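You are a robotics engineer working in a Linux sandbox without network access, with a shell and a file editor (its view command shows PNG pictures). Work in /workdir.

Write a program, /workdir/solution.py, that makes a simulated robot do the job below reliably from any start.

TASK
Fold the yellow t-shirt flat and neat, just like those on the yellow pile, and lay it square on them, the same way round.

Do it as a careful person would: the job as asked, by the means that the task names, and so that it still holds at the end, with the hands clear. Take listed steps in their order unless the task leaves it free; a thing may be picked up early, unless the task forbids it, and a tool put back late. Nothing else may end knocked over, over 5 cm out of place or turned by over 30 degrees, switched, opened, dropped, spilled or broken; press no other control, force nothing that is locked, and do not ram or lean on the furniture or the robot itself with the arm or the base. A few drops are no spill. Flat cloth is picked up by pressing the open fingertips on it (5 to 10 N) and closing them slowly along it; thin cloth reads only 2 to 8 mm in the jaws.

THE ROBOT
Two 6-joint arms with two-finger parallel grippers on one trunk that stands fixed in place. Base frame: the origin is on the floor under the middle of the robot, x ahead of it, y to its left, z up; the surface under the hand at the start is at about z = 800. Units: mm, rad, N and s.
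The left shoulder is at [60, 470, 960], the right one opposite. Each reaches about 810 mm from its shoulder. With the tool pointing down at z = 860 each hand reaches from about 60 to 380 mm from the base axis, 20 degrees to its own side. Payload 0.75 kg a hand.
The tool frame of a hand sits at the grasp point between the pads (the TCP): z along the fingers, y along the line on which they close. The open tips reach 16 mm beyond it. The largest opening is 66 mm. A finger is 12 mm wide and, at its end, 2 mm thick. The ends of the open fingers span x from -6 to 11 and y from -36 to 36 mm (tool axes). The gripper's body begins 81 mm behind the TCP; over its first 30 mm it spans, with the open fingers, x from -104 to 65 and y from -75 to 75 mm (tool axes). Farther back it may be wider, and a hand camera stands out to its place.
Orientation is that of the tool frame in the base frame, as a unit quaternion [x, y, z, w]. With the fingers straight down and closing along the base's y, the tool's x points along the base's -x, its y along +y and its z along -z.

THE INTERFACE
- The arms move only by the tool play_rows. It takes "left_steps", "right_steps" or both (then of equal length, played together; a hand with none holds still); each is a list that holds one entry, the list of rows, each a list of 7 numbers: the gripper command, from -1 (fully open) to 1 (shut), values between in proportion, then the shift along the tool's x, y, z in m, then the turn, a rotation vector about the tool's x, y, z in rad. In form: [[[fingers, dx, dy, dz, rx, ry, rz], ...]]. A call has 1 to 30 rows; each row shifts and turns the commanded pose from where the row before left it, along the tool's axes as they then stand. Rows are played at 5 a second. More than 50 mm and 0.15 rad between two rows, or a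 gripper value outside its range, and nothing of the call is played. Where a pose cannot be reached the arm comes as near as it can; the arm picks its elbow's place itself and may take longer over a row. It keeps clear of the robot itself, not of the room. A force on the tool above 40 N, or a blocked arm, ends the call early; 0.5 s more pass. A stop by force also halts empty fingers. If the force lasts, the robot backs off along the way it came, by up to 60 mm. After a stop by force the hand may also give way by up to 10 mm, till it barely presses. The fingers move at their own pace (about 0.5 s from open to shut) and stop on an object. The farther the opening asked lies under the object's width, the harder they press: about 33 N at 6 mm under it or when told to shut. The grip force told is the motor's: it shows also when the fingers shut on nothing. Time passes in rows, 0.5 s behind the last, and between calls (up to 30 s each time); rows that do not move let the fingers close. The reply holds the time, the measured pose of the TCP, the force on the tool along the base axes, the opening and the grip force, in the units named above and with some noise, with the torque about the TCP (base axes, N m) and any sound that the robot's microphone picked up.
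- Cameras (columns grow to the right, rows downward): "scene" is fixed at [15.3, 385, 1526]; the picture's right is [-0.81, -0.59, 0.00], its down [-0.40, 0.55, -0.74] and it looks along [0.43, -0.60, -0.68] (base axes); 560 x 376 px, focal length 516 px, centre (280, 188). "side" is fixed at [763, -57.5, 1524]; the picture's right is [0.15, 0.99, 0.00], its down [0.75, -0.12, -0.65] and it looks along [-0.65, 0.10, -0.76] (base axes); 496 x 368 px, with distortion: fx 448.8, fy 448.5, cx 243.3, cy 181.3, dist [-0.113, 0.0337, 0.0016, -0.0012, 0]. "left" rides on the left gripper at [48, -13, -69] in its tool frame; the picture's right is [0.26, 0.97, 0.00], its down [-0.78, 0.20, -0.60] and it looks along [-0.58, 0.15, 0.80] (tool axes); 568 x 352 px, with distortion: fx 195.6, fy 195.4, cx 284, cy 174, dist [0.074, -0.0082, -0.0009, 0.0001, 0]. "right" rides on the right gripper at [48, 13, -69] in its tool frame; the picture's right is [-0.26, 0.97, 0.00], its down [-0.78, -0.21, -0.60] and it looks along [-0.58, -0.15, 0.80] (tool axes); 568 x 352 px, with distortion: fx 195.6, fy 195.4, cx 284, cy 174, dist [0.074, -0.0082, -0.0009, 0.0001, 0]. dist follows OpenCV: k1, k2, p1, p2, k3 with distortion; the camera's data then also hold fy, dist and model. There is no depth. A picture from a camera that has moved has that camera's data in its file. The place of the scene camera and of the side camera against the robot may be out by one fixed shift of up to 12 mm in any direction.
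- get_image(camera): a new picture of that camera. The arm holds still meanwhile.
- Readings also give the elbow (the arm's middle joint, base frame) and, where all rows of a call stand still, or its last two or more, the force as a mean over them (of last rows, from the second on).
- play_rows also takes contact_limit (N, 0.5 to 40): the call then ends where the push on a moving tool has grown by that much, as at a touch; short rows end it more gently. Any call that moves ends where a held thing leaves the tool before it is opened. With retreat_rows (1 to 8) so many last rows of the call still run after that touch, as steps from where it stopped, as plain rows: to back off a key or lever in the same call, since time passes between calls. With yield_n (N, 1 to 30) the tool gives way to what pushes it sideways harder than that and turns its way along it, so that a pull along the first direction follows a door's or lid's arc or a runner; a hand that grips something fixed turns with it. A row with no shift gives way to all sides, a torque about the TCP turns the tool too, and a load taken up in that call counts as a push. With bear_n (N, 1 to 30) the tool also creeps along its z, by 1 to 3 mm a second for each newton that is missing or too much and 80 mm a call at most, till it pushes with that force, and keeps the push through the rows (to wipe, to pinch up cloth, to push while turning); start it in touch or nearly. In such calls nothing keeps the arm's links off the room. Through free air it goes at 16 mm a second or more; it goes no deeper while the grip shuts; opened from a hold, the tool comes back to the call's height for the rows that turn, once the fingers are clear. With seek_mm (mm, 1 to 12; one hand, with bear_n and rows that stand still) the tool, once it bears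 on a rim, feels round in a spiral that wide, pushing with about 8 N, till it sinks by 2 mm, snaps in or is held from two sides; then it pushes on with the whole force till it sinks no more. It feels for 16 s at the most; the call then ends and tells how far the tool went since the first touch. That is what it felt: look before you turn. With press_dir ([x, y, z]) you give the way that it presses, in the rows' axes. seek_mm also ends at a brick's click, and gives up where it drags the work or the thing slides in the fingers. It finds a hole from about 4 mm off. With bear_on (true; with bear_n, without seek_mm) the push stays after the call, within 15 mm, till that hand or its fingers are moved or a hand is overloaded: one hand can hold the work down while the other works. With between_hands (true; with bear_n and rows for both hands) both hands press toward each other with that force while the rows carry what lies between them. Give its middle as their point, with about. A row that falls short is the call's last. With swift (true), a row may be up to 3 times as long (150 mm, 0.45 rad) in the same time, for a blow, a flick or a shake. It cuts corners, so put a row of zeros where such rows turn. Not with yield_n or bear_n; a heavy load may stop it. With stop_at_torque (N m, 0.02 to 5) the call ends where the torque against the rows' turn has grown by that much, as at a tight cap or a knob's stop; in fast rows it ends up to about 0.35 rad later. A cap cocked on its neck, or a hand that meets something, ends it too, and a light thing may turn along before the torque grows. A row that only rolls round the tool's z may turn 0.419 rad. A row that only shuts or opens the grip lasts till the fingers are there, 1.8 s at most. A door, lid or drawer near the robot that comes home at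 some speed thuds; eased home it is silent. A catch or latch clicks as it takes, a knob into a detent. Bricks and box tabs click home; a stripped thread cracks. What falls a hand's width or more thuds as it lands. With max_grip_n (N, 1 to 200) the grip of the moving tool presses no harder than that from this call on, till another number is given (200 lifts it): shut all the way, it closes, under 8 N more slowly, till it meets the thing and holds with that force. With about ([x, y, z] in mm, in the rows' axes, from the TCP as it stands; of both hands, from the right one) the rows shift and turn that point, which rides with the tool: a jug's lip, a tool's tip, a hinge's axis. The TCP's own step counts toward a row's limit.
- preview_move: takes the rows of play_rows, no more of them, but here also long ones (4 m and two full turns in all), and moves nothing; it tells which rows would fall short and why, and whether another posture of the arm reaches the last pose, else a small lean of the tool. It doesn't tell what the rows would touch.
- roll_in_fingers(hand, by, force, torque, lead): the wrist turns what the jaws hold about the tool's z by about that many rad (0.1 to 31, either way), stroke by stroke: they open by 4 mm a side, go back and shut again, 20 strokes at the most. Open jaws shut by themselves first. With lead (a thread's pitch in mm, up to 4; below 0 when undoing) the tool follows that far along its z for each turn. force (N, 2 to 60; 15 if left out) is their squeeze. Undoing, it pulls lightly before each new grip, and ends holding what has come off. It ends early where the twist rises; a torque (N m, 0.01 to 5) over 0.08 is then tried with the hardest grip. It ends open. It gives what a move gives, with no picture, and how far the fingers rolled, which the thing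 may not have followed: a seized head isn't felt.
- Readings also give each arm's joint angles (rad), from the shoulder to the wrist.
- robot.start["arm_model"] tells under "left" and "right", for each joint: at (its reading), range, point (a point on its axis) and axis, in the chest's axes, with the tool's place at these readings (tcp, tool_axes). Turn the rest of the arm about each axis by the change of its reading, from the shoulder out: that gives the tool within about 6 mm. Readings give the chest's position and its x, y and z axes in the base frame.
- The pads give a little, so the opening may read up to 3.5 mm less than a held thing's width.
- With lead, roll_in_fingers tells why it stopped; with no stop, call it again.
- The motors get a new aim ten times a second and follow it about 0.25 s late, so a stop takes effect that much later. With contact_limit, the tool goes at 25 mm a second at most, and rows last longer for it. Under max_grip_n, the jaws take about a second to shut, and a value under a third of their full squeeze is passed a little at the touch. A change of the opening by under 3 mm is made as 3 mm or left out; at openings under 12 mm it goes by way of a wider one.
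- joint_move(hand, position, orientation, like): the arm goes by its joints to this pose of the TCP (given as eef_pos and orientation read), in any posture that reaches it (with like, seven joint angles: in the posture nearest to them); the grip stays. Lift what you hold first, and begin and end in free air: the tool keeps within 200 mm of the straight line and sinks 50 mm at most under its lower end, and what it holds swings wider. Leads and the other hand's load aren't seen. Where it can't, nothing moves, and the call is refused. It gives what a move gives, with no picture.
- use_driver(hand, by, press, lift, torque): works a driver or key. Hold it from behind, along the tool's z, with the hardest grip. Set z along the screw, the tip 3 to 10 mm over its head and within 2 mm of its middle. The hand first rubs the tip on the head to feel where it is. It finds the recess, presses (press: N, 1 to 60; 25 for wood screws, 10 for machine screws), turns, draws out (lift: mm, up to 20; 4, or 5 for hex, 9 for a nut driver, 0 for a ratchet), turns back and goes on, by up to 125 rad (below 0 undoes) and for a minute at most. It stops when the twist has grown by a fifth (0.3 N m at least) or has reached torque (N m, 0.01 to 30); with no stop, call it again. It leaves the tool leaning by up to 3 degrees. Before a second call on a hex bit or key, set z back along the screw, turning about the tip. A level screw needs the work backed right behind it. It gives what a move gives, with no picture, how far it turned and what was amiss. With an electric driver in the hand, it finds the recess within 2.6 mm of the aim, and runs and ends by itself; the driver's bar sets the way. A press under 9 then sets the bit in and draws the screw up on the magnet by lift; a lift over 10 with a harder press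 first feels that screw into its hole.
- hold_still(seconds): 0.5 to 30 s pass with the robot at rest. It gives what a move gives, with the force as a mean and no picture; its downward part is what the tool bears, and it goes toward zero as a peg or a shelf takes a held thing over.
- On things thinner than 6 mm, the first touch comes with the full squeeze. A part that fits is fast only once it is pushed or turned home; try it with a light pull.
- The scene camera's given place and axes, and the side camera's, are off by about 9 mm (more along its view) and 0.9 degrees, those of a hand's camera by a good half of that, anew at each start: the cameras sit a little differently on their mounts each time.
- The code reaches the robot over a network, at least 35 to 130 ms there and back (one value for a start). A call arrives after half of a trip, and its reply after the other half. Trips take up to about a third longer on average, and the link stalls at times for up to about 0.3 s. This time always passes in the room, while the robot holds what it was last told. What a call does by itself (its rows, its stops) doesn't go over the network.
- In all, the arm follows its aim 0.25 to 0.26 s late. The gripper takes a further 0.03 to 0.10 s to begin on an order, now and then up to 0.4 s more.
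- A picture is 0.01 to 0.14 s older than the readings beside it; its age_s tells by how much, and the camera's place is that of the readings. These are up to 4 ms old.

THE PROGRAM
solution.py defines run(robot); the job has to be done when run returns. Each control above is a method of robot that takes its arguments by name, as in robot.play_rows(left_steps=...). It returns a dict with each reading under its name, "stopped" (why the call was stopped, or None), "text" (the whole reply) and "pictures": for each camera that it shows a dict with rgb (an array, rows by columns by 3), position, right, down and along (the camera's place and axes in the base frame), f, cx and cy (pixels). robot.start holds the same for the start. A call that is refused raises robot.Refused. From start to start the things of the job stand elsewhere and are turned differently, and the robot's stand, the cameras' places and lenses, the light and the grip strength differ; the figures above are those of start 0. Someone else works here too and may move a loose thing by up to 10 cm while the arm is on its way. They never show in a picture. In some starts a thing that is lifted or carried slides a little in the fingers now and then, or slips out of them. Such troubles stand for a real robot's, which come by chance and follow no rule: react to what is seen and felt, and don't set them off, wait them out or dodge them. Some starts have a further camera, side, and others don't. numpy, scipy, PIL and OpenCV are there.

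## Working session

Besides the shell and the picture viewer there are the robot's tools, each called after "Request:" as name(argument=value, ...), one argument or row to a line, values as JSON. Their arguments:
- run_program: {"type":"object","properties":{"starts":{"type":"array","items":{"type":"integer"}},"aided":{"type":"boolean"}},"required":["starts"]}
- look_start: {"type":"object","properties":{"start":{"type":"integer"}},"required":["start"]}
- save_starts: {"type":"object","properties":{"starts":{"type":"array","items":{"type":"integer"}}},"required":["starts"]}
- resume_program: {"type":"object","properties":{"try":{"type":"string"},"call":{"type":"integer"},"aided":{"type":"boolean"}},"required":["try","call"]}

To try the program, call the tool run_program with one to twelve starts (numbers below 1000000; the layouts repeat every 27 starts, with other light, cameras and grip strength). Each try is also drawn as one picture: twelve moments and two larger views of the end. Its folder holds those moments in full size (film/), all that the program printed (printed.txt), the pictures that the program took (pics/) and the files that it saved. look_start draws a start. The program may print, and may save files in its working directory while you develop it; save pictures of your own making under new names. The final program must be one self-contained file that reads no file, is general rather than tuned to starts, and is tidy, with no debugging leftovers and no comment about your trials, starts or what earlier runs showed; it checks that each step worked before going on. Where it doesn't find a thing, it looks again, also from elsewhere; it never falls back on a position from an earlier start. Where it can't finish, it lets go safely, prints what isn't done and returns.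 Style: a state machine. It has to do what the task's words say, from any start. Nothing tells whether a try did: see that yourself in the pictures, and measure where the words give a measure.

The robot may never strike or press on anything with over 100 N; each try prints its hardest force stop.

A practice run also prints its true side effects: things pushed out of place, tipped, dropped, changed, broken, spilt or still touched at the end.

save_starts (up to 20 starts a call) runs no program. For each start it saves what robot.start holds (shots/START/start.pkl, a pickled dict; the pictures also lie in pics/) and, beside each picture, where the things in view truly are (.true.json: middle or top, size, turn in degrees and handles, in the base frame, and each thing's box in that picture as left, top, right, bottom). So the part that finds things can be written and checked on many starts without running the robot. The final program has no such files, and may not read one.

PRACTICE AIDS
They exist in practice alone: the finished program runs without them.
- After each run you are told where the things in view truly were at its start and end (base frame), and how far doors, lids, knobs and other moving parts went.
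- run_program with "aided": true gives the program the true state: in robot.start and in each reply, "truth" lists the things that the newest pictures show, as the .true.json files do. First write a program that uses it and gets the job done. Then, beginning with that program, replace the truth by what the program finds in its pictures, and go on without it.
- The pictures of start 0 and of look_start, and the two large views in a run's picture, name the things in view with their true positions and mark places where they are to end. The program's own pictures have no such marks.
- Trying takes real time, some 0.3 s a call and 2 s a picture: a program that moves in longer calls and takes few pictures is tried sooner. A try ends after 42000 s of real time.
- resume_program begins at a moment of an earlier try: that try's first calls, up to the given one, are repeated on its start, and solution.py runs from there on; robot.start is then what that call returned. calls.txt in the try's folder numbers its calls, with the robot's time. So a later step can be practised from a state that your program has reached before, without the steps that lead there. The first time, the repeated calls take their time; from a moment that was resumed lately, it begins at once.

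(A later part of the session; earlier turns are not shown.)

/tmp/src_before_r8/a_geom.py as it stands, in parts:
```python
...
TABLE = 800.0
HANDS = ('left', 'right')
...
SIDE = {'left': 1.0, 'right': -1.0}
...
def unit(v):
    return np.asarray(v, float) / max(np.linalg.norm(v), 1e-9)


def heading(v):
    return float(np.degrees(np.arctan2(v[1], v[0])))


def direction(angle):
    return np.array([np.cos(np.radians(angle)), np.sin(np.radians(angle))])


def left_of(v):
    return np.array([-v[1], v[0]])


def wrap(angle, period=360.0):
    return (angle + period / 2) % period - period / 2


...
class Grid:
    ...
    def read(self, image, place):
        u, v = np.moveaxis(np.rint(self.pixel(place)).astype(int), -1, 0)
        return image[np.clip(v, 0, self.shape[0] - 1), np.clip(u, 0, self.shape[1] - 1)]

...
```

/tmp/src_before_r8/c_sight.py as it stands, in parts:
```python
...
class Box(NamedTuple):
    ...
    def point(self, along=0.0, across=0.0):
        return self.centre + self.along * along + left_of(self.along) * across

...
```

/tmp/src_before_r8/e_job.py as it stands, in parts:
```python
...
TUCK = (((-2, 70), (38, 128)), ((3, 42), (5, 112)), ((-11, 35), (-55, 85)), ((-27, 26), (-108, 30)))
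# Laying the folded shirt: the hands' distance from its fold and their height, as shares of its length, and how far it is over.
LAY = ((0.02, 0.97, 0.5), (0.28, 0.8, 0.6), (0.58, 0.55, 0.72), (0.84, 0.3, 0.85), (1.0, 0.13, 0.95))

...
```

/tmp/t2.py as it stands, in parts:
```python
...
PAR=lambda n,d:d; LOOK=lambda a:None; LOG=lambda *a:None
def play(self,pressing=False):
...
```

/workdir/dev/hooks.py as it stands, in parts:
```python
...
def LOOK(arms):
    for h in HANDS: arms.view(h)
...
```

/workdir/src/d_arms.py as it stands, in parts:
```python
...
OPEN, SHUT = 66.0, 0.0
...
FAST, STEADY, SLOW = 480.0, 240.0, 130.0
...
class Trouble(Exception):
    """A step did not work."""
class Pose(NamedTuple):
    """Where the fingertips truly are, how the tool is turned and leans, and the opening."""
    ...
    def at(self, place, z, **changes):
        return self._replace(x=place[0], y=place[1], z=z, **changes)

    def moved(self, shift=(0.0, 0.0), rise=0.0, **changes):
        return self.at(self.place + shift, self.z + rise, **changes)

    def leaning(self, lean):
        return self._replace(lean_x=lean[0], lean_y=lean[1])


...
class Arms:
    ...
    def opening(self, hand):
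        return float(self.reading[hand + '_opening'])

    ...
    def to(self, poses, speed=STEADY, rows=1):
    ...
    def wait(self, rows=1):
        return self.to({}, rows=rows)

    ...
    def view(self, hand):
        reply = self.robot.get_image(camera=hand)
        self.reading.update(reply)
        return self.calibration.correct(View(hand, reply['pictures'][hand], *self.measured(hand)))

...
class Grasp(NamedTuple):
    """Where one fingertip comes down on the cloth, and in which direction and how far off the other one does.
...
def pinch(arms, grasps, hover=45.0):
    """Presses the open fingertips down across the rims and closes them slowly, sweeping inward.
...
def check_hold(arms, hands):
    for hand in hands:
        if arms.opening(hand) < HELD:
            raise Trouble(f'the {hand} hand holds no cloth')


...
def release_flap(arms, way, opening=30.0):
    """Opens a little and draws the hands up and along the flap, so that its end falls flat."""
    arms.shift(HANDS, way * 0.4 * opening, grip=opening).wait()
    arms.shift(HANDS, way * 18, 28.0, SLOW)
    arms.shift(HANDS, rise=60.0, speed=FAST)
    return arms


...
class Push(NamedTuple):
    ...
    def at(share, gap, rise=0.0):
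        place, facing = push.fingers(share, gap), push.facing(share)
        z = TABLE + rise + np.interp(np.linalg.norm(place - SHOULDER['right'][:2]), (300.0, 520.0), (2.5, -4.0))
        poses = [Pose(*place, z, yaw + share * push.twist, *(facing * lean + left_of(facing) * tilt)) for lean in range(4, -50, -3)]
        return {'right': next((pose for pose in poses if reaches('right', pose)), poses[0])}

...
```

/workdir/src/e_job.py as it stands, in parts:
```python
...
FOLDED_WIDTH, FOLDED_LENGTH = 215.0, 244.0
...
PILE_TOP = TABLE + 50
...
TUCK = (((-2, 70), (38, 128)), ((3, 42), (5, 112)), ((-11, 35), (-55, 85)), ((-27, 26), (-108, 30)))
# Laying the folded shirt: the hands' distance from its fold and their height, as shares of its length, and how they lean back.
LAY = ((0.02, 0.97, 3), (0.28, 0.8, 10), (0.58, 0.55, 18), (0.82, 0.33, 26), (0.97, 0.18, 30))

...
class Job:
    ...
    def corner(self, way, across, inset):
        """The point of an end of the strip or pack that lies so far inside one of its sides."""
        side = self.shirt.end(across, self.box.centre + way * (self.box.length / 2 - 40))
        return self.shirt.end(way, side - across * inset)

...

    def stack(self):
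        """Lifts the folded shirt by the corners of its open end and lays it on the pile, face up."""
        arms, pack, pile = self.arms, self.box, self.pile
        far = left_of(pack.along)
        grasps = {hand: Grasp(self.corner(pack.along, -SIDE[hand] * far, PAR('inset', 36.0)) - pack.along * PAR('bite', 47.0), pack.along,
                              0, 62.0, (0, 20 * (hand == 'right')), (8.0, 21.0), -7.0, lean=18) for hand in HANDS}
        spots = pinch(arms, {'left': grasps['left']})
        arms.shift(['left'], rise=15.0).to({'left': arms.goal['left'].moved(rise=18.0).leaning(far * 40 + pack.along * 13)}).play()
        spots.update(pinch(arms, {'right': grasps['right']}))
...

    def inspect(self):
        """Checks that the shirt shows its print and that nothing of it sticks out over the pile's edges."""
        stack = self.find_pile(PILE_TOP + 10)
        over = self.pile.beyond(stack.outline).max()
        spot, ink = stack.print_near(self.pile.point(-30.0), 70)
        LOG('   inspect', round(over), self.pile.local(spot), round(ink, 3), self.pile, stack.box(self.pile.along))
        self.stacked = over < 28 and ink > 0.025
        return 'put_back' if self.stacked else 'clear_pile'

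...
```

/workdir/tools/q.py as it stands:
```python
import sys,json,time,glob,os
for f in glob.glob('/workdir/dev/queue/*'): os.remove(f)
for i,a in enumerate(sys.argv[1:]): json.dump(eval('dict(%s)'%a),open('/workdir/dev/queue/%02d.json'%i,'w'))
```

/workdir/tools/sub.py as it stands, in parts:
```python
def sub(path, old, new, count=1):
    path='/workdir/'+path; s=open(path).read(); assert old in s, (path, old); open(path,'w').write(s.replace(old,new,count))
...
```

View /workdir/view/a.png

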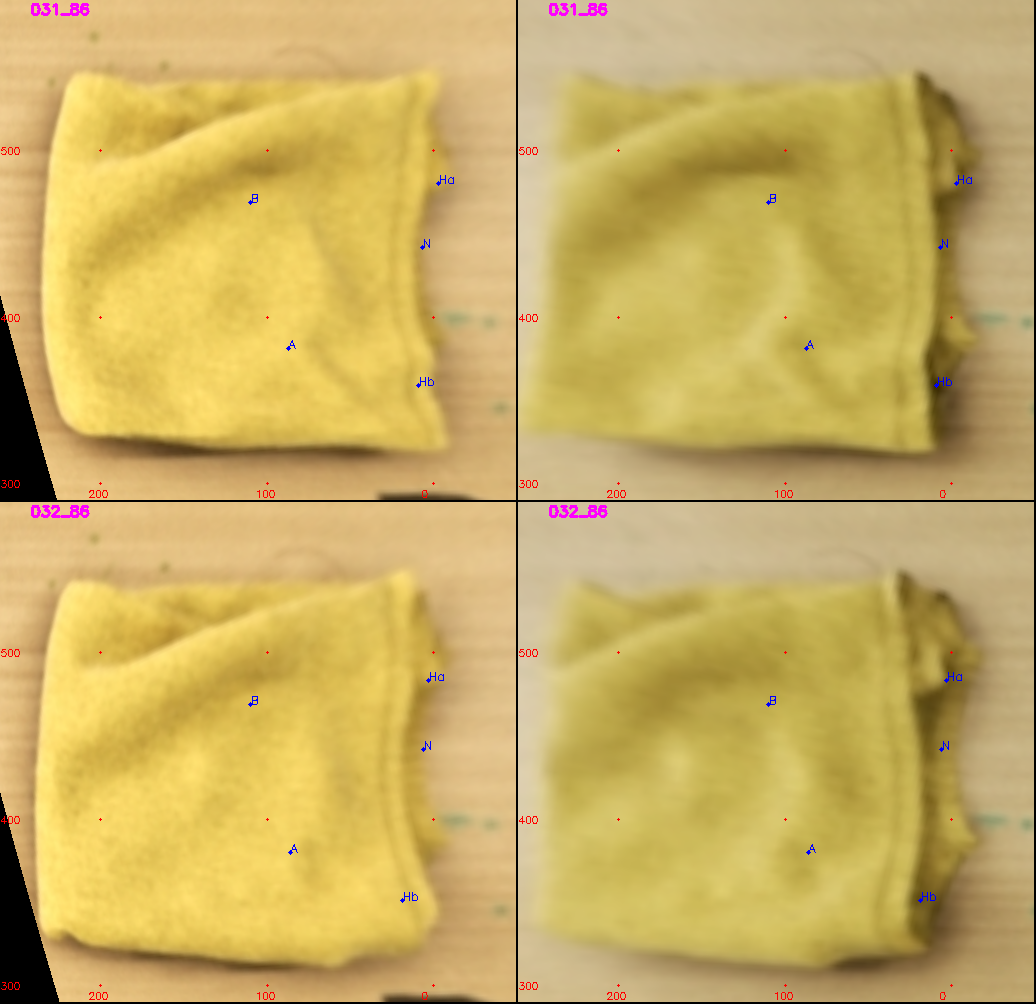

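```bash
cd /workdir && export OMP_NUM_THREADS=1; cp src/e_job.py /tmp/e_job_endpinch.py; cat tools/sub.py; cat /tmp/t2.py; cat tools/dry.py; python3 - <<'EOF'
exec(open('/workdir/tools/sub.py').read())
s=open('src/e_job.py').read()
a=s.index("    def stack(self):"); b=s.index("    def inspect(self):")
new='''    def take_corner(self, hand, askew):
        """Pinches a corner of the pack's open end, turned so far toward its side, and lifts it a little."""
        arms, pack = self.arms, self.box
        spot = self.corner(pack.along, -SIDE[hand] * left_of(pack.along), PAR('a' + hand[0], 38.0)) - pack.along * PAR('b' + hand[0], 47 - askew / 4)
        way = direction(heading(pack.along) - SIDE[hand] * askew)
        spots = pinch(arms, {hand: Grasp(spot, way, 0, 62.0, (0, 20 * (hand == 'right')), PAR('t' + hand[0], (8.0, 21.0)), -7.0)})
        arms.to({hand: arms.goal[hand].at(arms.goal[hand].place, TABLE + 32)}, SLOW).wait().play()
        arms.view(hand)
        if arms.opening(hand) < PAR('layers', 4.2):
            raise Trouble(f'the {hand} hand does not hold all the layers')
        return spots[hand]

    def stack(self):
        """Lifts the folded shirt by the corners of its open end and lays it on the pile, face up."""
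        arms, pack, pile = self.arms, self.box, self.pile
        far, askew = left_of(pack.along), {'left': PAR('askew', 30.0), 'right': 0.0}
        spots = {'left': self.take_corner('left', askew['left'])}
        arms.to({'left': arms.goal['left'].moved(rise=-4.0).leaning(far * 40 + pack.along * PAR('ly', 13.0))}).play()
        spots['right'] = self.take_corner('right', askew['right'])
        middle, line = (spots['left'] + spots['right']) / 2, spots['left'] - spots['right']
        hangs = {hand: pack.length / 2 + (spots[hand] - pack.centre) @ pack.along + PAR('e' + hand[0], 8.0 + 10 * (hand == 'right')) for hand in HANDS}
        fold = pile.point(-FOLDED_LENGTH / 2 - PAR('back', 8.0), (pack.centre - middle) @ far)
        twist = wrap(heading(left_of(pile.along)) - heading(pack.along) + 90)

        def hold(place, z, turned, flipped, ahead=0.0, height=0.0):
            along = direction(heading(pack.along) + 180 + twist * turned)
            poses = {}
            for hand in HANDS:
                inward = -SIDE[hand] * left_of(along)
                lean = inward * (12 + 0.6 * askew[hand]) + along * 60 * (0.5 - max(flipped, 0.3))
                yaw = heading(along) - 90 + SIDE[hand] * askew[hand] * (2 * flipped - 1)
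                poses[hand] = Pose(*(place - inward * (abs(line @ far) / 2 + 2) + along * ahead * hangs[hand]),
                                   z + height * hangs[hand], yaw, *lean, SHUT)
            return poses

        arms.to(hold(middle - pack.along * 45, TABLE, 0.1, 0.3, height=0.8))
        arms.to(hold(middle - pack.along * 45, PILE_TOP + 50, 0.3, 0.5, height=1.0))
        arms.to(hold(fold, PILE_TOP + 35, 1.0, 0.5, height=1.0), STEADY - 60).wait(2).play()
        check_hold(arms, HANDS)
        LOOK(arms)
        for ahead, height, flipped in LAY:
            arms.to(hold(fold, PILE_TOP, 1.0, flipped, ahead, height), SLOW + 20)
        arms.wait().play()
        check_hold(arms, HANDS)
        release_flap(arms, pile.along).play()
        return 'inspect'

'''
s=s[:a]+new+s[b:]
s=s.replace("""and how they lean back.
LAY = ((0.02, 0.97, 3), (0.28, 0.8, 10), (0.58, 0.55, 18), (0.82, 0.33, 26), (0.97, 0.18, 30))""","""and how far it is over.
LAY = ((0.02, 0.97, 0.55), (0.28, 0.8, 0.66), (0.58, 0.55, 0.8), (0.82, 0.33, 0.93), (0.97, 0.18, 1.0))""")
open('src/e_job.py','w').write(s)
EOF
```

```text
def sub(path, old, new, count=1):
    path='/workdir/'+path; s=open(path).read(); assert old in s, (path, old); open(path,'w').write(s.replace(old,new,count))
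def cut(path, a, b, new=''):
    path='/workdir/'+path; s=open(path).read(); i=s.index(a); j=s.index(b,i); open(path,'w').write(s[:i]+new+s[j:])
import sys
exec(''.join(open('/workdir/src/'+f).read() for f in ('a_geom.py','b_view.py','c_sight.py','d_arms.py','e_job.py')))
np.set_printoptions(precision=0,suppress=True,linewidth=200)
PAR=lambda n,d:d; LOOK=lambda a:None; LOG=lambda *a:None
def play(self,pressing=False):
    for i,r in enumerate(self.queue):
        g=gap_between(bulk('left',r['left']),bulk('right',r['right']))
        if verbose and (i%3==0 or i==len(self.queue)-1): print('  ',np.array(r['left'][:6]),np.array(r['right'][:6]),'gap %d'%g,'low',np.array([(bulk(h,r[h])[:6,2]-bulk(h,r[h])[:6,3]).min() for h in HANDS]), np.degrees(joint_angles('left',*r['left'].frame))[3:])
        global worst; worst=min(worst,g)
        for h in HANDS:
            q=joint_angles(h,*r[h].frame)
            if h in last: 
                global jump; jump=max(jump,np.degrees(np.abs(q-last[h])).max())
            last[h]=q
    global rows; rows+=len(self.queue); self.queue=[]
    if verbose: print()
Arms.play=play; Arms.opening=lambda s,h:5.; Arms.force=lambda s,h:np.array([0,0,9.])
for k,(cx,px,ang) in enumerate(((432,391,5),(432,395,-12),(432,405,14),(445,395,0),(490,425,0),(490,425,-10),(490,425,10))):
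    verbose=k in (0,4); worst=999; jump=0; rows=0; last={}
    J=Job.__new__(Job); A=J.arms=Arms.__new__(Arms); A.queue=[]; A.goal={'left':placed('left',290,440,1100),'right':placed('right',380,-200,1130,80,10)}
    J.box=Box(np.array([cx,112.]),-LEFT,244,224); J.pile=Box(np.array([px,-180.]),direction(ang),240,212)
    S=Sight([],Grid(150,950,-850,460,2.)); S.seen[:]=True
    J.shirt=Patch(S,resampled(np.vstack([np.linspace(J.box.point(a,b),J.box.point(c,d),60) for a,b,c,d in((122,112,122,-112),(122,-112,-122,-112),(-122,-112,-122,112),(-122,112,122,112))]),2))
    try: J.stack()
    except Trouble as e: print(e)
    print(cx,px,ang,'worst gap',round(worst),'jump',round(jump),'rows',rows)
"""dry-run against a kinematic stub that serves stored pictures warped to the asked pose (flat world)"""
import sys, pickle, json, os, numpy as np
src=open('/workdir/solution.py').read()
g={}; exec(src,g); Rot=g['Rotation']
class Stub:
    class Refused(Exception): pass
    def __init__(s):
        s.start=pickle.load(open('/workdir/shots/0/start.pkl','rb')); s.cur=dict(s.start); s.cur['text']=''; s.cur['stopped']=None
    def play_rows(s,**k):
        B={}
        for h in ('left','right'):
            q0=None
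            p=np.array(s.cur[h+'_eef_pos'],float); R=Rot.from_quat(s.cur[h+'_orientation']).as_matrix(); rows=k[h+'_steps'][0]; n=len(rows); assert n<=30
            f=3 if k.get('swift') else 1
            for r in rows:
                assert np.linalg.norm(r[1:4])<=0.05*f and np.linalg.norm(r[4:])<=0.15*f and abs(r[0])<=1,r
                p=p+R@np.array(r[1:4])*1000; R=R@Rot.from_rotvec(r[4:]).as_matrix()
                q=g['joint_angles'](h,p,R); m=g['joint_margin'](h,p,R)
                if m<0.02: print('   !! margin',h,p.round(),round(m,2),g['DEV']['state'])
                elif q0 is not None and np.abs(q-q0).max()>0.7: print('   !! jump',h,p.round(),(q-q0).round(1),g['DEV']['state'])
                q0=q
                sp=[((0,50,-96),33),((0,-50,-96),33),((-85,0,-110),32),((48,0,-69),25),((0,0,-150),40),((0,0,-200),45),((0,0,-30),30)]
                b=[(p+R@np.array(c),rr) for c,rr in sp]; pts=g['joint_lines'](h,p,R)[1]; b+=[(pts[3]+(pts[2]-pts[3])*t,32) for t in (.2,.4,.6,.8)]
                B.setdefault(h,[]).append(b)
                low=min((p+R@np.array(c))[2] for c in ((-104,30,-81),(-104,-30,-81),(65,25,-60),(65,-25,-60),(30,75,-81),(-30,75,-81),(30,-75,-81),(-30,-75,-81)))
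                if low<787: print('   !! low body',h,p.round(),round(low),g['DEV']['state'])
            s.cur[h+'_eef_pos']=p; s.cur[h+'_orientation']=Rot.from_matrix(R).as_quat(); s.cur[h+'_opening']=max(4.5,33*(1-rows[-1][0]))
            s.cur[h+'_wrist_force']=[0,-7*g['SIDE'][h],7]
        gap=[min(np.linalg.norm(a-b)-ra-rb for a,ra in L for b,rb in Rr) for L,Rr in zip(B['left'],B['right'])]
        if min(gap)<32: print('   !! close',round(min(gap)),'row',int(np.argmin(gap)),'of',len(gap),g['DEV']['state'])
        s.cur['time_s']=round(s.cur['time_s']+n*.2+.6,1); return dict(s.cur)
    def get_image(s,camera): return dict(s.cur)
os.makedirs('/tmp/dry',exist_ok=True); os.chdir('/tmp/dry'); os.system('rm -f /tmp/dry/*')
def patch(poly):
    G=g['Grid'](200,950,-800,460,2.); S=g['Sight']([],G); S.seen[:]=True; S.yellow=G.fill(np.array(poly,float)); return S.patches()[0]
_S=g['Sight']; g['Sight']=lambda v,G,h=0: _S([],G)
def job(E):
    J=g['Job'](Stub()); J.edge=E; J.twist=45; J.lays=0; J.peak=150.; J.survey=lambda thorough=False,height=0: ([J.arms.to(s,480).wait().play() for s in [g['mirrored'](E-10,135,1165,0,3)]+[g['mirrored'](E+110,200,1115,-90,5)]*thorough],J.shirt)[1]
    J.shirt_patches=lambda v,h=0:[J.shirt]; J.arms.view=lambda h: None; J.arms.actual=lambda h: J.arms.reached[h]
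    return J
exec(open(sys.argv[1] if os.path.isabs(sys.argv[1]) else '/workdir/'+sys.argv[1]).read())
```

```bash
cd /workdir && export OMP_NUM_THREADS=1; python3 - <<'EOF'
exec(open('/workdir/tools/sub.py').read())
sub('src/e_job.py',"twist = wrap(heading(left_of(pile.along)) - heading(pack.along) + 90)","twist = wrap(heading(pile.along) - heading(-pack.along))")
sub('src/e_job.py',"direction(heading(pack.along) + 180 + twist * turned)","direction(heading(-pack.along) + twist * turned)")
sub('src/e_job.py',"60 * (0.5 - max(flipped, 0.3))","60 * (0.5 - flipped)")
EOF
sed -i 's/^Arms.play=play;/Arms.view=lambda s,h:None; Arms.play=play;/' /tmp/t2.py; cp /tmp/t2.py tools/t2.py; python3 tools/t2.py
```

```text
   [ 299.  367. 1065.   -5.    1.    1.] [ 380. -200. 1130.   80.    8.    6.] gap 397 low [1124. 1182.] [  1.  93. -19.]
   [327. 148. 960. -20.   3.   5.] [ 380. -200. 1130.   80.    8.    6.] gap 206 low [1018. 1182.] [  5.  80. -34.]
   [345.   2. 849. -30.   4.   7.] [ 380. -200. 1130.   80.    8.    6.] gap 142 low [ 908. 1182.] [  7.  85. -32.]

   [344.   3. 832. -30.   4.   7.] [ 380. -200. 1130.   80.    8.    6.] gap 152 low [ 891. 1182.] [  7.  82. -33.]
   [343.   4. 796. -30.   4.   7.] [ 380. -200. 1130.   80.    8.    6.] gap 176 low [ 855. 1182.] [  7.  77. -33.]

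   [343.   4. 796. -30.   4.   7.] [ 380. -200. 1130.   80.    8.    6.] gap 176 low [ 855. 1182.] [  7.  77. -33.]
   [350.  17. 795. -30.   6.  11.] [ 380. -200. 1130.   80.    8.    6.] gap 177 low [ 853. 1182.] [ 11.  80. -34.]
   [357.  29. 793. -30.   9.  15.] [ 380. -200. 1130.   80.    8.    6.] gap 179 low [ 849. 1182.] [ 15.  83. -35.]
   [362.  37. 792. -30.  10.  18.] [ 380. -200. 1130.   80.    8.    6.] gap 182 low [ 846. 1182.] [ 18.  84. -36.]

   [362.  37. 812. -30.  10.  18.] [ 380. -200. 1130.   80.    8.    6.] gap 168 low [ 866. 1182.] [ 18.  86. -35.]
   [362.  37. 832. -30.  10.  18.] [ 380. -200. 1130.   80.    8.    6.] gap 155 low [ 886. 1182.] [ 18.  89. -34.]

   [362.  37. 831. -30.  15.  13.] [ 380. -200. 1130.   80.    8.    6.] gap 174 low [ 880. 1182.] [ 20.  77. -38.]
   [362.  37. 829. -30.  30.  -3.] [ 380. -200. 1130.   80.    8.    6.] gap 224 low [ 856. 1182.] [ 37.  47. -58.]
   [362.  37. 828. -30.  40. -13.] [ 380. -200. 1130.   80.    8.    6.] gap 245 low [ 835. 1182.] [ 64.  34. -88.]

   [362.  37. 828. -30.  40. -13.] [ 407. -159. 1083.   64.   10.    7.] gap 189 low [ 835. 1131.] [ 64.  34. -88.]
   [362.  37. 828. -30.  40. -13.] [490. -35. 940.  16.  18.  10.] gap 67 low [835. 978.] [ 64.  34. -88.]
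   [362.  37. 828. -30.  40. -13.] [517.   6. 853.   0.  19.   9.] gap 67 low [835. 891.] [ 64.  34. -88.]

   [362.  37. 828. -30.  40. -13.] [516.   5. 835.   0.  19.   9.] gap 61 low [835. 874.] [ 64.  34. -88.]
   [362.  37. 828. -30.  40. -13.] [515.   4. 800.   0.  18.   8.] gap 50 low [835. 840.] [ 64.  34. -88.]

   [362.  37. 828. -30.  40. -13.] [515.   4. 800.   0.  18.   8.] gap 50 low [835. 840.] [ 64.  34. -88.]
   [362.  37. 828. -30.  40. -13.] [515.  18. 798.   0.  18.  13.] gap 51 low [835. 837.] [ 64.  34. -88.]
   [362.  37. 828. -30.  40. -13.] [514.  32. 796.   0.  18.  18.] gap 52 low [835. 834.] [ 64.  34. -88.]
   [362.  37. 828. -30.  40. -13.] [514.  41. 795.   0.  18.  21.] gap 53 low [835. 831.] [ 64.  34. -88.]

   [362.  37. 828. -30.  40. -13.] [514.  41. 814.   0.  18.  21.] gap 56 low [835. 849.] [ 64.  34. -88.]
   [362.  37. 828. -30.  40. -13.] [514.  41. 832.   0.  18.  21.] gap 61 low [835. 868.] [ 64.  34. -88.]

   [361.  50. 864. -28.  38.  -8.] [513.  47. 867.  -2.  16.  26.] gap 64 low [876. 903.] [ 50.  42. -74.]
   [357.  89. 970. -20.  31.   7.] [507.  67. 972.  -8.  12.  40.] gap 62 low [996. 990.] [ 33.  73. -54.]
   [ 362.  106. 1077.  -24.   28.   -8.] [ 502.   51. 1079.  -21.   20.   43.] gap 76 low [1103. 1084.] [ 21.  72. -38.]
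   [ 345.   73. 1110.  -35.   23.  -16.] [ 462.   -7. 1112.  -35.   19.   39.] gap 76 low [1137. 1127.] [ 12.  74. -24.]
   [ 318.   17. 1106.  -50.   17.  -22.] [ 404.  -85. 1109.  -50.   13.   31.] gap 64 low [1134. 1144.] [  5.  74. -12.]
   [ 291.  -40. 1102.  -65.   12.  -27.] [ 346. -163. 1105.  -65.    7.   23.] gap 62 low [1128. 1161.] [-1. 75. -0.]
   [ 264.  -97. 1099.  -80.    6.  -32.] [ 287. -241. 1101.  -80.    1.   15.] gap 72 low [1120. 1170.] [-6. 76. 12.]
   [ 255. -116. 1098.  -85.    4.  -34.] [ 268. -267. 1100.  -85.   -1.   12.] gap 77 low [1116. 1168.] [-8. 77. 16.]

   [ 257. -115. 1077.  -84.    2.  -32.] [ 270. -267. 1079.  -85.   -3.   12.] gap 73 low [1099. 1147.] [-10.  77.  15.]
   [ 296. -112. 1032.  -78.   -4.  -32.] [ 310. -263. 1034.  -85.   -8.   11.] gap 71 low [1055. 1102.] [-19.  76.  16.]
   [ 356. -107.  985.  -70.  -10.  -36.] [ 371. -258.  986.  -85.  -16.   11.] gap 82 low [1003. 1046.] [-30.  73.  19.]
   [ 412. -102.  936.  -62.  -13.  -44.] [ 427. -253.  937.  -85.  -24.   10.] gap 99 low [945. 985.] [-42.  68.  24.]
   [460. -98. 888. -55. -12. -54.] [ 476. -249.  889.  -85.  -31.    9.] gap 116 low [885. 926.] [-54.  62.  31.]
   [460. -98. 888. -55. -12. -54.] [ 476. -249.  889.  -85.  -31.    9.] gap 116 low [885. 926.] [-54.  62.  31.]

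   [472. -97. 888. -55. -11. -55.] [ 488. -248.  889.  -85.  -31.    9.] gap 117 low [883. 926.] [-55.  62.  32.]
   [490. -95. 916. -55.  -7. -60.] [ 506. -246.  917.  -85.  -29.   10.] gap 122 low [902. 956.] [-59.  59.  36.]
   [490. -95. 976. -55.  -6. -62.] [ 506. -246.  977.  -85.  -24.   13.] gap 127 low [ 959. 1024.] [-57.  61.  30.]

432 391 5 worst gap 51 jump 27 rows 92
432 395 -12 worst gap 51 jump 27 rows 96
432 405 14 worst gap 51 jump 27 rows 92
445 395 0 worst gap 47 jump 29 rows 93
   [ 310.  366. 1065.   -5.    2.    1.] [ 380. -200. 1130.   80.    8.    6.] gap 396 low [1124. 1182.] [  1.  92. -18.]
   [369. 146. 960. -20.   6.   3.] [ 380. -200. 1130.   80.    8.    6.] gap 206 low [1015. 1182.] [  7.  78. -31.]
   [408.  -1. 850. -30.   9.   4.] [ 380. -200. 1130.   80.    8.    6.] gap 144 low [ 904. 1182.] [ 10.  84. -28.]

   [407.  -1. 833. -30.   9.   4.] [ 380. -200. 1130.   80.    8.    6.] gap 155 low [ 886. 1182.] [ 10.  81. -29.]
   [406.   1. 797. -30.   9.   4.] [ 380. -200. 1130.   80.    8.    6.] gap 178 low [ 851. 1182.] [ 10.  76. -30.]

   [406.   1. 797. -30.   9.   4.] [ 380. -200. 1130.   80.    8.    6.] gap 178 low [ 851. 1182.] [ 10.  76. -30.]
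   [413.  13. 796. -30.  12.   8.] [ 380. -200. 1130.   80.    8.    6.] gap 178 low [ 848. 1182.] [ 15.  78. -31.]
   [420.  26. 794. -30.  14.  12.] [ 380. -200. 1130.   80.    8.    6.] gap 180 low [ 844. 1182.] [ 19.  80. -32.]
   [425.  34. 793. -30.  16.  15.] [ 380. -200. 1130.   80.    8.    6.] gap 183 low [ 842. 1182.] [ 22.  82. -32.]

   [425.  34. 812. -30.  16.  15.] [ 380. -200. 1130.   80.    8.    6.] gap 169 low [ 861. 1182.] [ 21.  84. -31.]
   [425.  34. 832. -30.  16.  15.] [ 380. -200. 1130.   80.    8.    6.] gap 157 low [ 881. 1182.] [ 21.  87. -30.]

   [425.  34. 831. -30.  21.  10.] [ 380. -200. 1130.   80.    8.    6.] gap 176 low [ 874. 1182.] [ 24.  73. -35.]
   [425.  34. 829. -30.  35.  -7.] [ 380. -200. 1130.   80.    8.    6.] gap 231 low [ 846. 1182.] [ 43.  39. -60.]
   [425.  34. 828. -30.  40. -13.] [ 380. -200. 1130.   80.    8.    6.] gap 241 low [ 835. 1182.] [ 59.  32. -76.]

   [425.  34. 828. -30.  40. -13.] [ 431. -147. 1071.   65.   14.   10.] gap 165 low [ 835. 1116.] [ 59.  32. -76.]
   [425.  34. 828. -30.  40. -13.] [584.  11. 895.  20.  31.  20.] gap 47 low [835. 910.] [ 59.  32. -76.]
   [425.  34. 828. -30.  40. -13.] [584.  11. 855.  20.  31.  20.] gap 47 low [835. 870.] [ 59.  32. -76.]

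   [425.  34. 828. -30.  40. -13.] [583.  10. 838.  20.  31.  20.] gap 40 low [835. 853.] [ 59.  32. -76.]
   [425.  34. 828. -30.  40. -13.] [582.   9. 802.  20.  31.  20.] gap 36 low [835. 817.] [ 59.  32. -76.]

   [425.  34. 828. -30.  40. -13.] [582.   9. 802.  20.  31.  20.] gap 36 low [835. 817.] [ 59.  32. -76.]
   [425.  34. 828. -30.  40. -13.] [577.  22. 801.  20.  29.  24.] gap 39 low [835. 815.] [ 59.  32. -76.]
   [425.  34. 828. -30.  40. -13.] [572.  35. 799.  20.  28.  29.] gap 42 low [835. 812.] [ 59.  32. -76.]
   [425.  34. 828. -30.  40. -13.] [568.  43. 798.  20.  27.  32.] gap 44 low [835. 809.] [ 59.  32. -76.]

   [425.  34. 828. -30.  40. -13.] [568.  43. 815.  20.  27.  32.] gap 43 low [835. 826.] [ 59.  32. -76.]
   [425.  34. 828. -30.  40. -13.] [568.  43. 832.  20.  27.  32.] gap 44 low [835. 843.] [ 59.  32. -76.]

   [423.  45. 856. -28.  38.  -9.] [568.  48. 860.  14.  26.  35.] gap 46 low [868. 871.] [ 48.  38. -66.]
   [417.  79. 942. -23.  33.   3.] [566.  62. 944.  -3.  23.  44.] gap 50 low [964. 949.] [ 34.  62. -50.]
   [ 419.  101. 1041.  -24.   29.   -3.] [ 561.   55. 1044.  -18.   27.   49.] gap 63 low [1068. 1033.] [ 23.  70. -35.]
   [ 412.   96. 1111.  -32.   25.  -15.] [ 538.   21. 1114.  -32.   30.   47.] gap 82 low [1137. 1102.] [  9.  74. -19.]
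   [ 383.   46. 1108.  -46.   19.  -20.] [ 477.  -48. 1110.  -46.   22.   38.] gap 73 low [1135. 1124.] [ 4. 75. -8.]
   [ 354.   -4. 1104.  -61.   14.  -25.] [ 416. -118. 1107.  -61.   15.   30.] gap 66 low [1131. 1145.] [-2. 76.  4.]
   [ 324.  -54. 1101.  -75.    8.  -30.] [ 356. -187. 1103.  -75.    7.   21.] gap 68 low [1123. 1162.] [-8. 76. 15.]
   [ 295. -104. 1098.  -90.    2.  -36.] [ 295. -256. 1100.  -90.    0.   12.] gap 81 low [1114. 1168.] [-14.  77.  26.]
   [ 295. -104. 1098.  -90.    2.  -36.] [ 295. -256. 1100.  -90.    0.   12.] gap 81 low [1114. 1168.] [-14.  77.  26.]

   [ 297. -104. 1077.  -88.    0.  -34.] [ 297. -256. 1079.  -90.   -2.   12.] gap 77 low [1096. 1147.] [-15.  77.  25.]
   [ 336. -104. 1032.  -83.   -5.  -34.] [ 337. -256. 1034.  -90.   -7.   12.] gap 78 low [1051. 1102.] [-23.  78.  25.]
   [ 397. -104.  985.  -75.   -8.  -42.] [ 398. -256.  986.  -90.  -15.   12.] gap 97 low [ 993. 1046.] [-34.  70.  30.]
   [ 452. -104.  936.  -67.   -8.  -51.] [ 454. -256.  937.  -90.  -23.   12.] gap 116 low [931. 985.] [-47.  63.  35.]
   [ 490. -104.  899.  -61.   -5.  -61.] [ 493. -256.  899.  -90.  -29.   12.] gap 123 low [879. 939.] [-61.  54.  47.]
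   [ 501. -104.  888.  -60.   -3.  -65.] [ 504. -256.  889.  -90.  -30.   12.] gap 125 low [863. 926.] [-67.  51.  52.]

   [ 513. -104.  888.  -60.    1.  -70.] [ 516. -256.  889.  -90.  -30.   12.] gap 128 low [854. 926.] [-76.  48.  62.]
   [ 531. -104.  916.  -60.    4.  -74.] [ 534. -256.  917.  -90.  -23.   15.] gap 136 low [873. 964.] [-81.  47.  66.]
   [ 531. -104.  976.  -60.    4.  -74.] [ 534. -256.  977.  -90.  -17.   18.] gap 140 low [ 933. 1031.] [-74.  48.  56.]

490 425 0 worst gap 36 jump 34 rows 93
490 425 -10 worst gap 36 jump 34 rows 96
490 425 10 worst gap 36 jump 34 rows 91
```

```bash
cd /workdir && export OMP_NUM_THREADS=1; python3 - <<'EOF'
exec(open('/workdir/tools/sub.py').read())
sub('src/e_job.py',"""        release_flap(arms, pile.along).play()
        return 'inspect'
""","""        away = {hand: -unit(arms.goal[hand].lean) for hand in HANDS}
        arms.to({hand: arms.goal[hand].moved(away[hand] * 8, grip=28.0) for hand in HANDS}).wait()
        arms.to({hand: arms.goal[hand].moved(away[hand] * 50, 16.0) for hand in HANDS}, SLOW)
        arms.to({hand: arms.goal[hand].moved(away[hand] * 15, 70.0) for hand in HANDS}).play()
        return 'inspect'
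""")
sub('src/e_job.py',"Grasp(spot, way, 0, 62.0, (0, 20 * (hand == 'right'))","Grasp(spot, way, 0, 64.0, (0, 20 * (hand == 'right'))")
sub('src/e_job.py',"PAR('askew', 30.0)","PAR('askew', 45.0)")
EOF
python3 tools/t2.py | grep worst; tools/build.sh r8; python3 tools/q.py "askew=45,al=36,bl=35" "askew=30,al=38,bl=41" "askew=60,al=37,bl=44"
```

```text
432 391 5 worst gap 54 jump 24 rows 94
432 395 -12 worst gap 54 jump 24 rows 100
432 405 14 worst gap 54 jump 24 rows 93
445 395 0 worst gap 48 jump 26 rows 95
490 425 0 worst gap 41 jump 31 rows 96
490 425 -10 worst gap 41 jump 31 rows 98
490 425 10 worst gap 41 jump 31 rows 95
built
```

Request:
resume_program(
  try="runs/032_start86",
  call=151,
  aided=true,
)

```text
start 86: the program ran to its end; ended at 252 s after 28 calls; force stops 0; side effects: shirt board was pushed out of place; picture: runs/033_start86/film.png
truly, at the start (base frame, mm): yellow t-shirt middle [454.0, -85.0, 832.0], its own corners (two of the hem, then the upper outer ends) [[442.0, -25.0, 801.0], [481.0, -82.0, 801.0], [429.0, -188.0, 804.0], [414.0, -107.0, 801.0]], the middle of its top edge [419.0, -94.0, 859.0], 18% lying open
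truly, at the end (base frame, mm): yellow t-shirt middle [396.0, -186.0, 866.0], its own corners (two of the hem, then the upper outer ends) [[499.0, -105.0, 862.0], [544.0, -211.0, 857.0], [416.0, -138.0, 864.0], [394.0, -218.0, 876.0]], the middle of its top edge [500.0, -191.0, 856.0], 28% lying open; folded yellow t-shirt middle [409.0, -177.0, 840.0], turned -86.0 degrees; unstapled canvas middle [420.0, 500.0, 810.0], turned 90.0 degrees; folded yellow t-shirt middle [410.0, -182.0, 819.0], turned -88.0 degrees; shirt board middle [408.0, -184.0, 804.0], turned -87.0 degrees; staple gun lever middle [625.0, 527.0, 937.0], turned to -0.0 degrees (shut 0.0, open 22.0)
truly, parts that move: staple gun lever turns from 0 (shut) to 22 (open) degrees: -0 at the start, -0 to -0 on the way, -0 at the end; hair dryer switch turns from -12 (shut) to 12 (open) degrees: -12 at the start, -12 to -12 on the way, -12 at the end; shavings tray slides from 0 (shut) to 55 (open) mm: 0 at the start, 0 to 0 on the way, 0 at the end
restored /workdir/runs/032_start86/s151_stack.pk 0.7
PAR {'askew': 45, 'al': 36, 'bl': 35}
243 stack | 252 inspect |
```

```bash
cd /workdir && export OMP_NUM_THREADS=1; sed -n '/== stack/,$p' runs/033_start86/log.txt; python3 tools/sk.py 033
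```

```text
== stack call 151 t 215.8
   truth [[351, 19, 809], [478, 0, 814], [380, 86, 805], [469, 109, 815]] neck [441.0, 6.0, 802.0] top 847.0 corners [[332, 239, 817], [322, 17, 809], [534, 6, 806], [533, 227, 815]]
  #152 rows=6 t=217.8 dt=2.0 wall=637
      l [336, 14, 849, -44, 6, 6] err=[-0.9 -0.3  2.7] F=[0.3 2.2 0.1] open=66.0   
  #153 rows=3 t=219.0 dt=1.2 wall=654
      l [334, 17, 796, -44, 6, 6] err=[ 0.9 -4.4  7.8] F=[-1.   0.6 12.3] open=65.8   
  #154 rows=10 t=221.5 dt=2.5 wall=735
      l [360, 45, 792, -44, 15, 15] err=[-0.5 -8.4 13.5] F=[-1.  -0.1  8.4] open=6.0   
  #155 rows=3 t=222.7 dt=1.2 wall=773
      l [360, 45, 832, -44, 15, 15] err=[-1.6 -2.7  3.2] F=[-0.5  0.2 -2.4] open=4.8   
      peek truth [[364, 34, 836], [476, -3, 814], [376, 80, 806], [465, 105, 815]] neck [438.0, 4.0, 805.0] top 856.0
  #158 rows=5 t=224.4 dt=1.7 wall=830
      l [360, 45, 828, -44, 40, -12] err=[ 0.2 -1.   1.5] F=[ 1.3 -4.2 -0.8] open=4.8   
      peek truth [[363, 37, 838], [476, -3, 814], [376, 80, 806], [465, 105, 815]] neck [439.0, 2.0, 802.0] top 847.0
  #160 rows=6 t=226.2 dt=1.8 wall=881
      l [360, 45, 828, -44, 40, -12] err=[-0.  -1.1  1.9] F=[ 2.  -2.7 -1.2] open=4.8
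      r [518, 7, 853, 1, 19, 10] err=[-0.6  0.7  2.8] F=[-5.5 -6.  -0.1] open=66.0   
  #161 rows=3 t=227.4 dt=1.2 wall=914
      l [360, 45, 828, -44, 40, -12] err=[-0.7 -1.1  1.4] F=[-0.2 -1.   1.1] open=4.8
      r [515, 5, 800, 1, 18, 8] err=[-0.4  0.9  2.5] F=[-2.8 -4.4  2.1] open=66.0   
  #162 rows=10 t=230.0 dt=2.6 wall=998
      l [360, 45, 828, -44, 40, -12] err=[-0.9 -0.7  0.9] F=[-0.4 -0.8  1.6] open=4.8
      r [512, 41, 787, 1, 18, 21] err=[ 6.7  4.1 15.7] F=[ 2.5 -1.2 11.5] open=7.2   
      peek truth [[361, 37, 837], [484, 27, 828], [379, 80, 806], [468, 105, 816]] neck [451.0, 21.0, 819.0] top 847.0
  #164 rows=3 t=231.2 dt=1.2 wall=1040
      l [360, 45, 828, -44, 40, -12] err=[-1.  -0.5  0.6] F=[-0.5 -0.5  0.6] open=4.8
      r [512, 41, 832, 1, 18, 21] err=[0.9 1.2 2.3] F=[ 0.6  0.  -2.4] open=6.8   
      peek truth [[361, 38, 837], [481, 27, 858], [379, 80, 806], [469, 104, 815]] neck [445.0, 19.0, 833.0] top 867.0
  #167 rows=23 t=236.6 dt=5.4 wall=1213
      l [272, -114, 1091, -87, 2, -39] err=[0.1 0.2 3.4] F=[-2.   5.7 -3.8] open=4.2
      r [280, -268, 1104, -87, -1, 12] err=[0.5 1.6 0.8] F=[2.9 1.9 1.8] open=6.4   
      peek truth [[270, -119, 1106], [265, -250, 1139], [274, -144, 1033], [277, -233, 1014]] neck [250.0, -208.0, 1110.0] top 1147.0
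  #171 rows=16 t=240.7 dt=4.1 wall=1377
      l [472, -104, 887, -42, -12, -63] err=[ 1.3 -0.1  4.6] F=[ 0.4 -0.3  1.1] open=4.0
      r [493, -257, 889, -87, -31, 10] err=[-1.   3.8  1.6] F=[-7.6 -2.1 -0.6] open=6.4   
      peek truth [[483, -102, 902], [496, -229, 930], [418, -138, 863], [394, -217, 877]] neck [482.0, -182.0, 915.0] top 933.0
  #173 rows=7 t=242.7 dt=2.0 wall=1435
      l [485, -32, 973, -42, -12, -63] err=[0.8 0.4 1.2] F=[-0.5  0.3 -1.8] open=28.0
      r [562, -281, 975, -87, -10, 18] err=[2.3 1.8 5.2] F=[-1.8 -0.7 -2.1] open=27.6   
== inspect call 173 t 242.7
   truth [[499, -105, 862], [544, -211, 857], [416, -138, 864], [394, -218, 876]] neck [500.0, -191.0, 856.0] top 894.0 corners [[275, -101, 851], [338, -302, 864], [527, -277, 853], [503, -70, 860]]
   board truth [408.0, -184.0, 804.0] 3.0 top [409.0, -177.0, 840.0] -86.0 seen (array([ 408. , -187.9]), 2)
  #174 rows=14 t=246.1 dt=3.4 wall=1448
      l [292, 440, 1100, 0, 0, 0] err=[ 0.5  1.3 -2.2] F=[ 2.1 -1.   1. ] open=66.0
      r [298, -188, 1150, 0, 0, 0] err=[1.9 0.4 1.2] F=[ 0.1 -0.6 -2.1] open=65.6   
  #176 rows=8 t=248.5 dt=2.4 wall=1458
      r [418, -263, 1150, 90, 0, 0] err=[0.6 0.4 2.9] F=[-5.  -2.1 -3.7] open=65.6   
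  #178 rows=13 t=251.8 dt=3.3 wall=1471
      r [418, -153, 1150, -80, 7, 7] err=[2.3 1.3 3.4] F=[-0.4 -0.5 -0.5] open=65.6   
   inspect 20 [-59.2 -24.4] 0.051 Box(centre=array([ 405.9, -182.5]), along=array([1. , 0.1]), length=np.float64(232.71983300942446), width=np.float64(211.7729993843872)) Box(centre=array([ 408. , -183.5]), along=array([1. , 0.1]), length=np.float64(260.40289063463285), width=np.float64(223.32565781532452))
== put_back call 179 t 251.8
   truth [[499, -105, 862], [544, -211, 857], [416, -138, 864], [394, -218, 876]] neck [500.0, -191.0, 856.0] top 894.0 corners [[275, -101, 851], [338, -302, 864], [527, -277, 853], [503, -70, 860]]
   board truth [408.0, -184.0, 804.0] 3.0 top [409.0, -177.0, 840.0] -86.0 seen (array([ 408. , -187.9]), 2)
```

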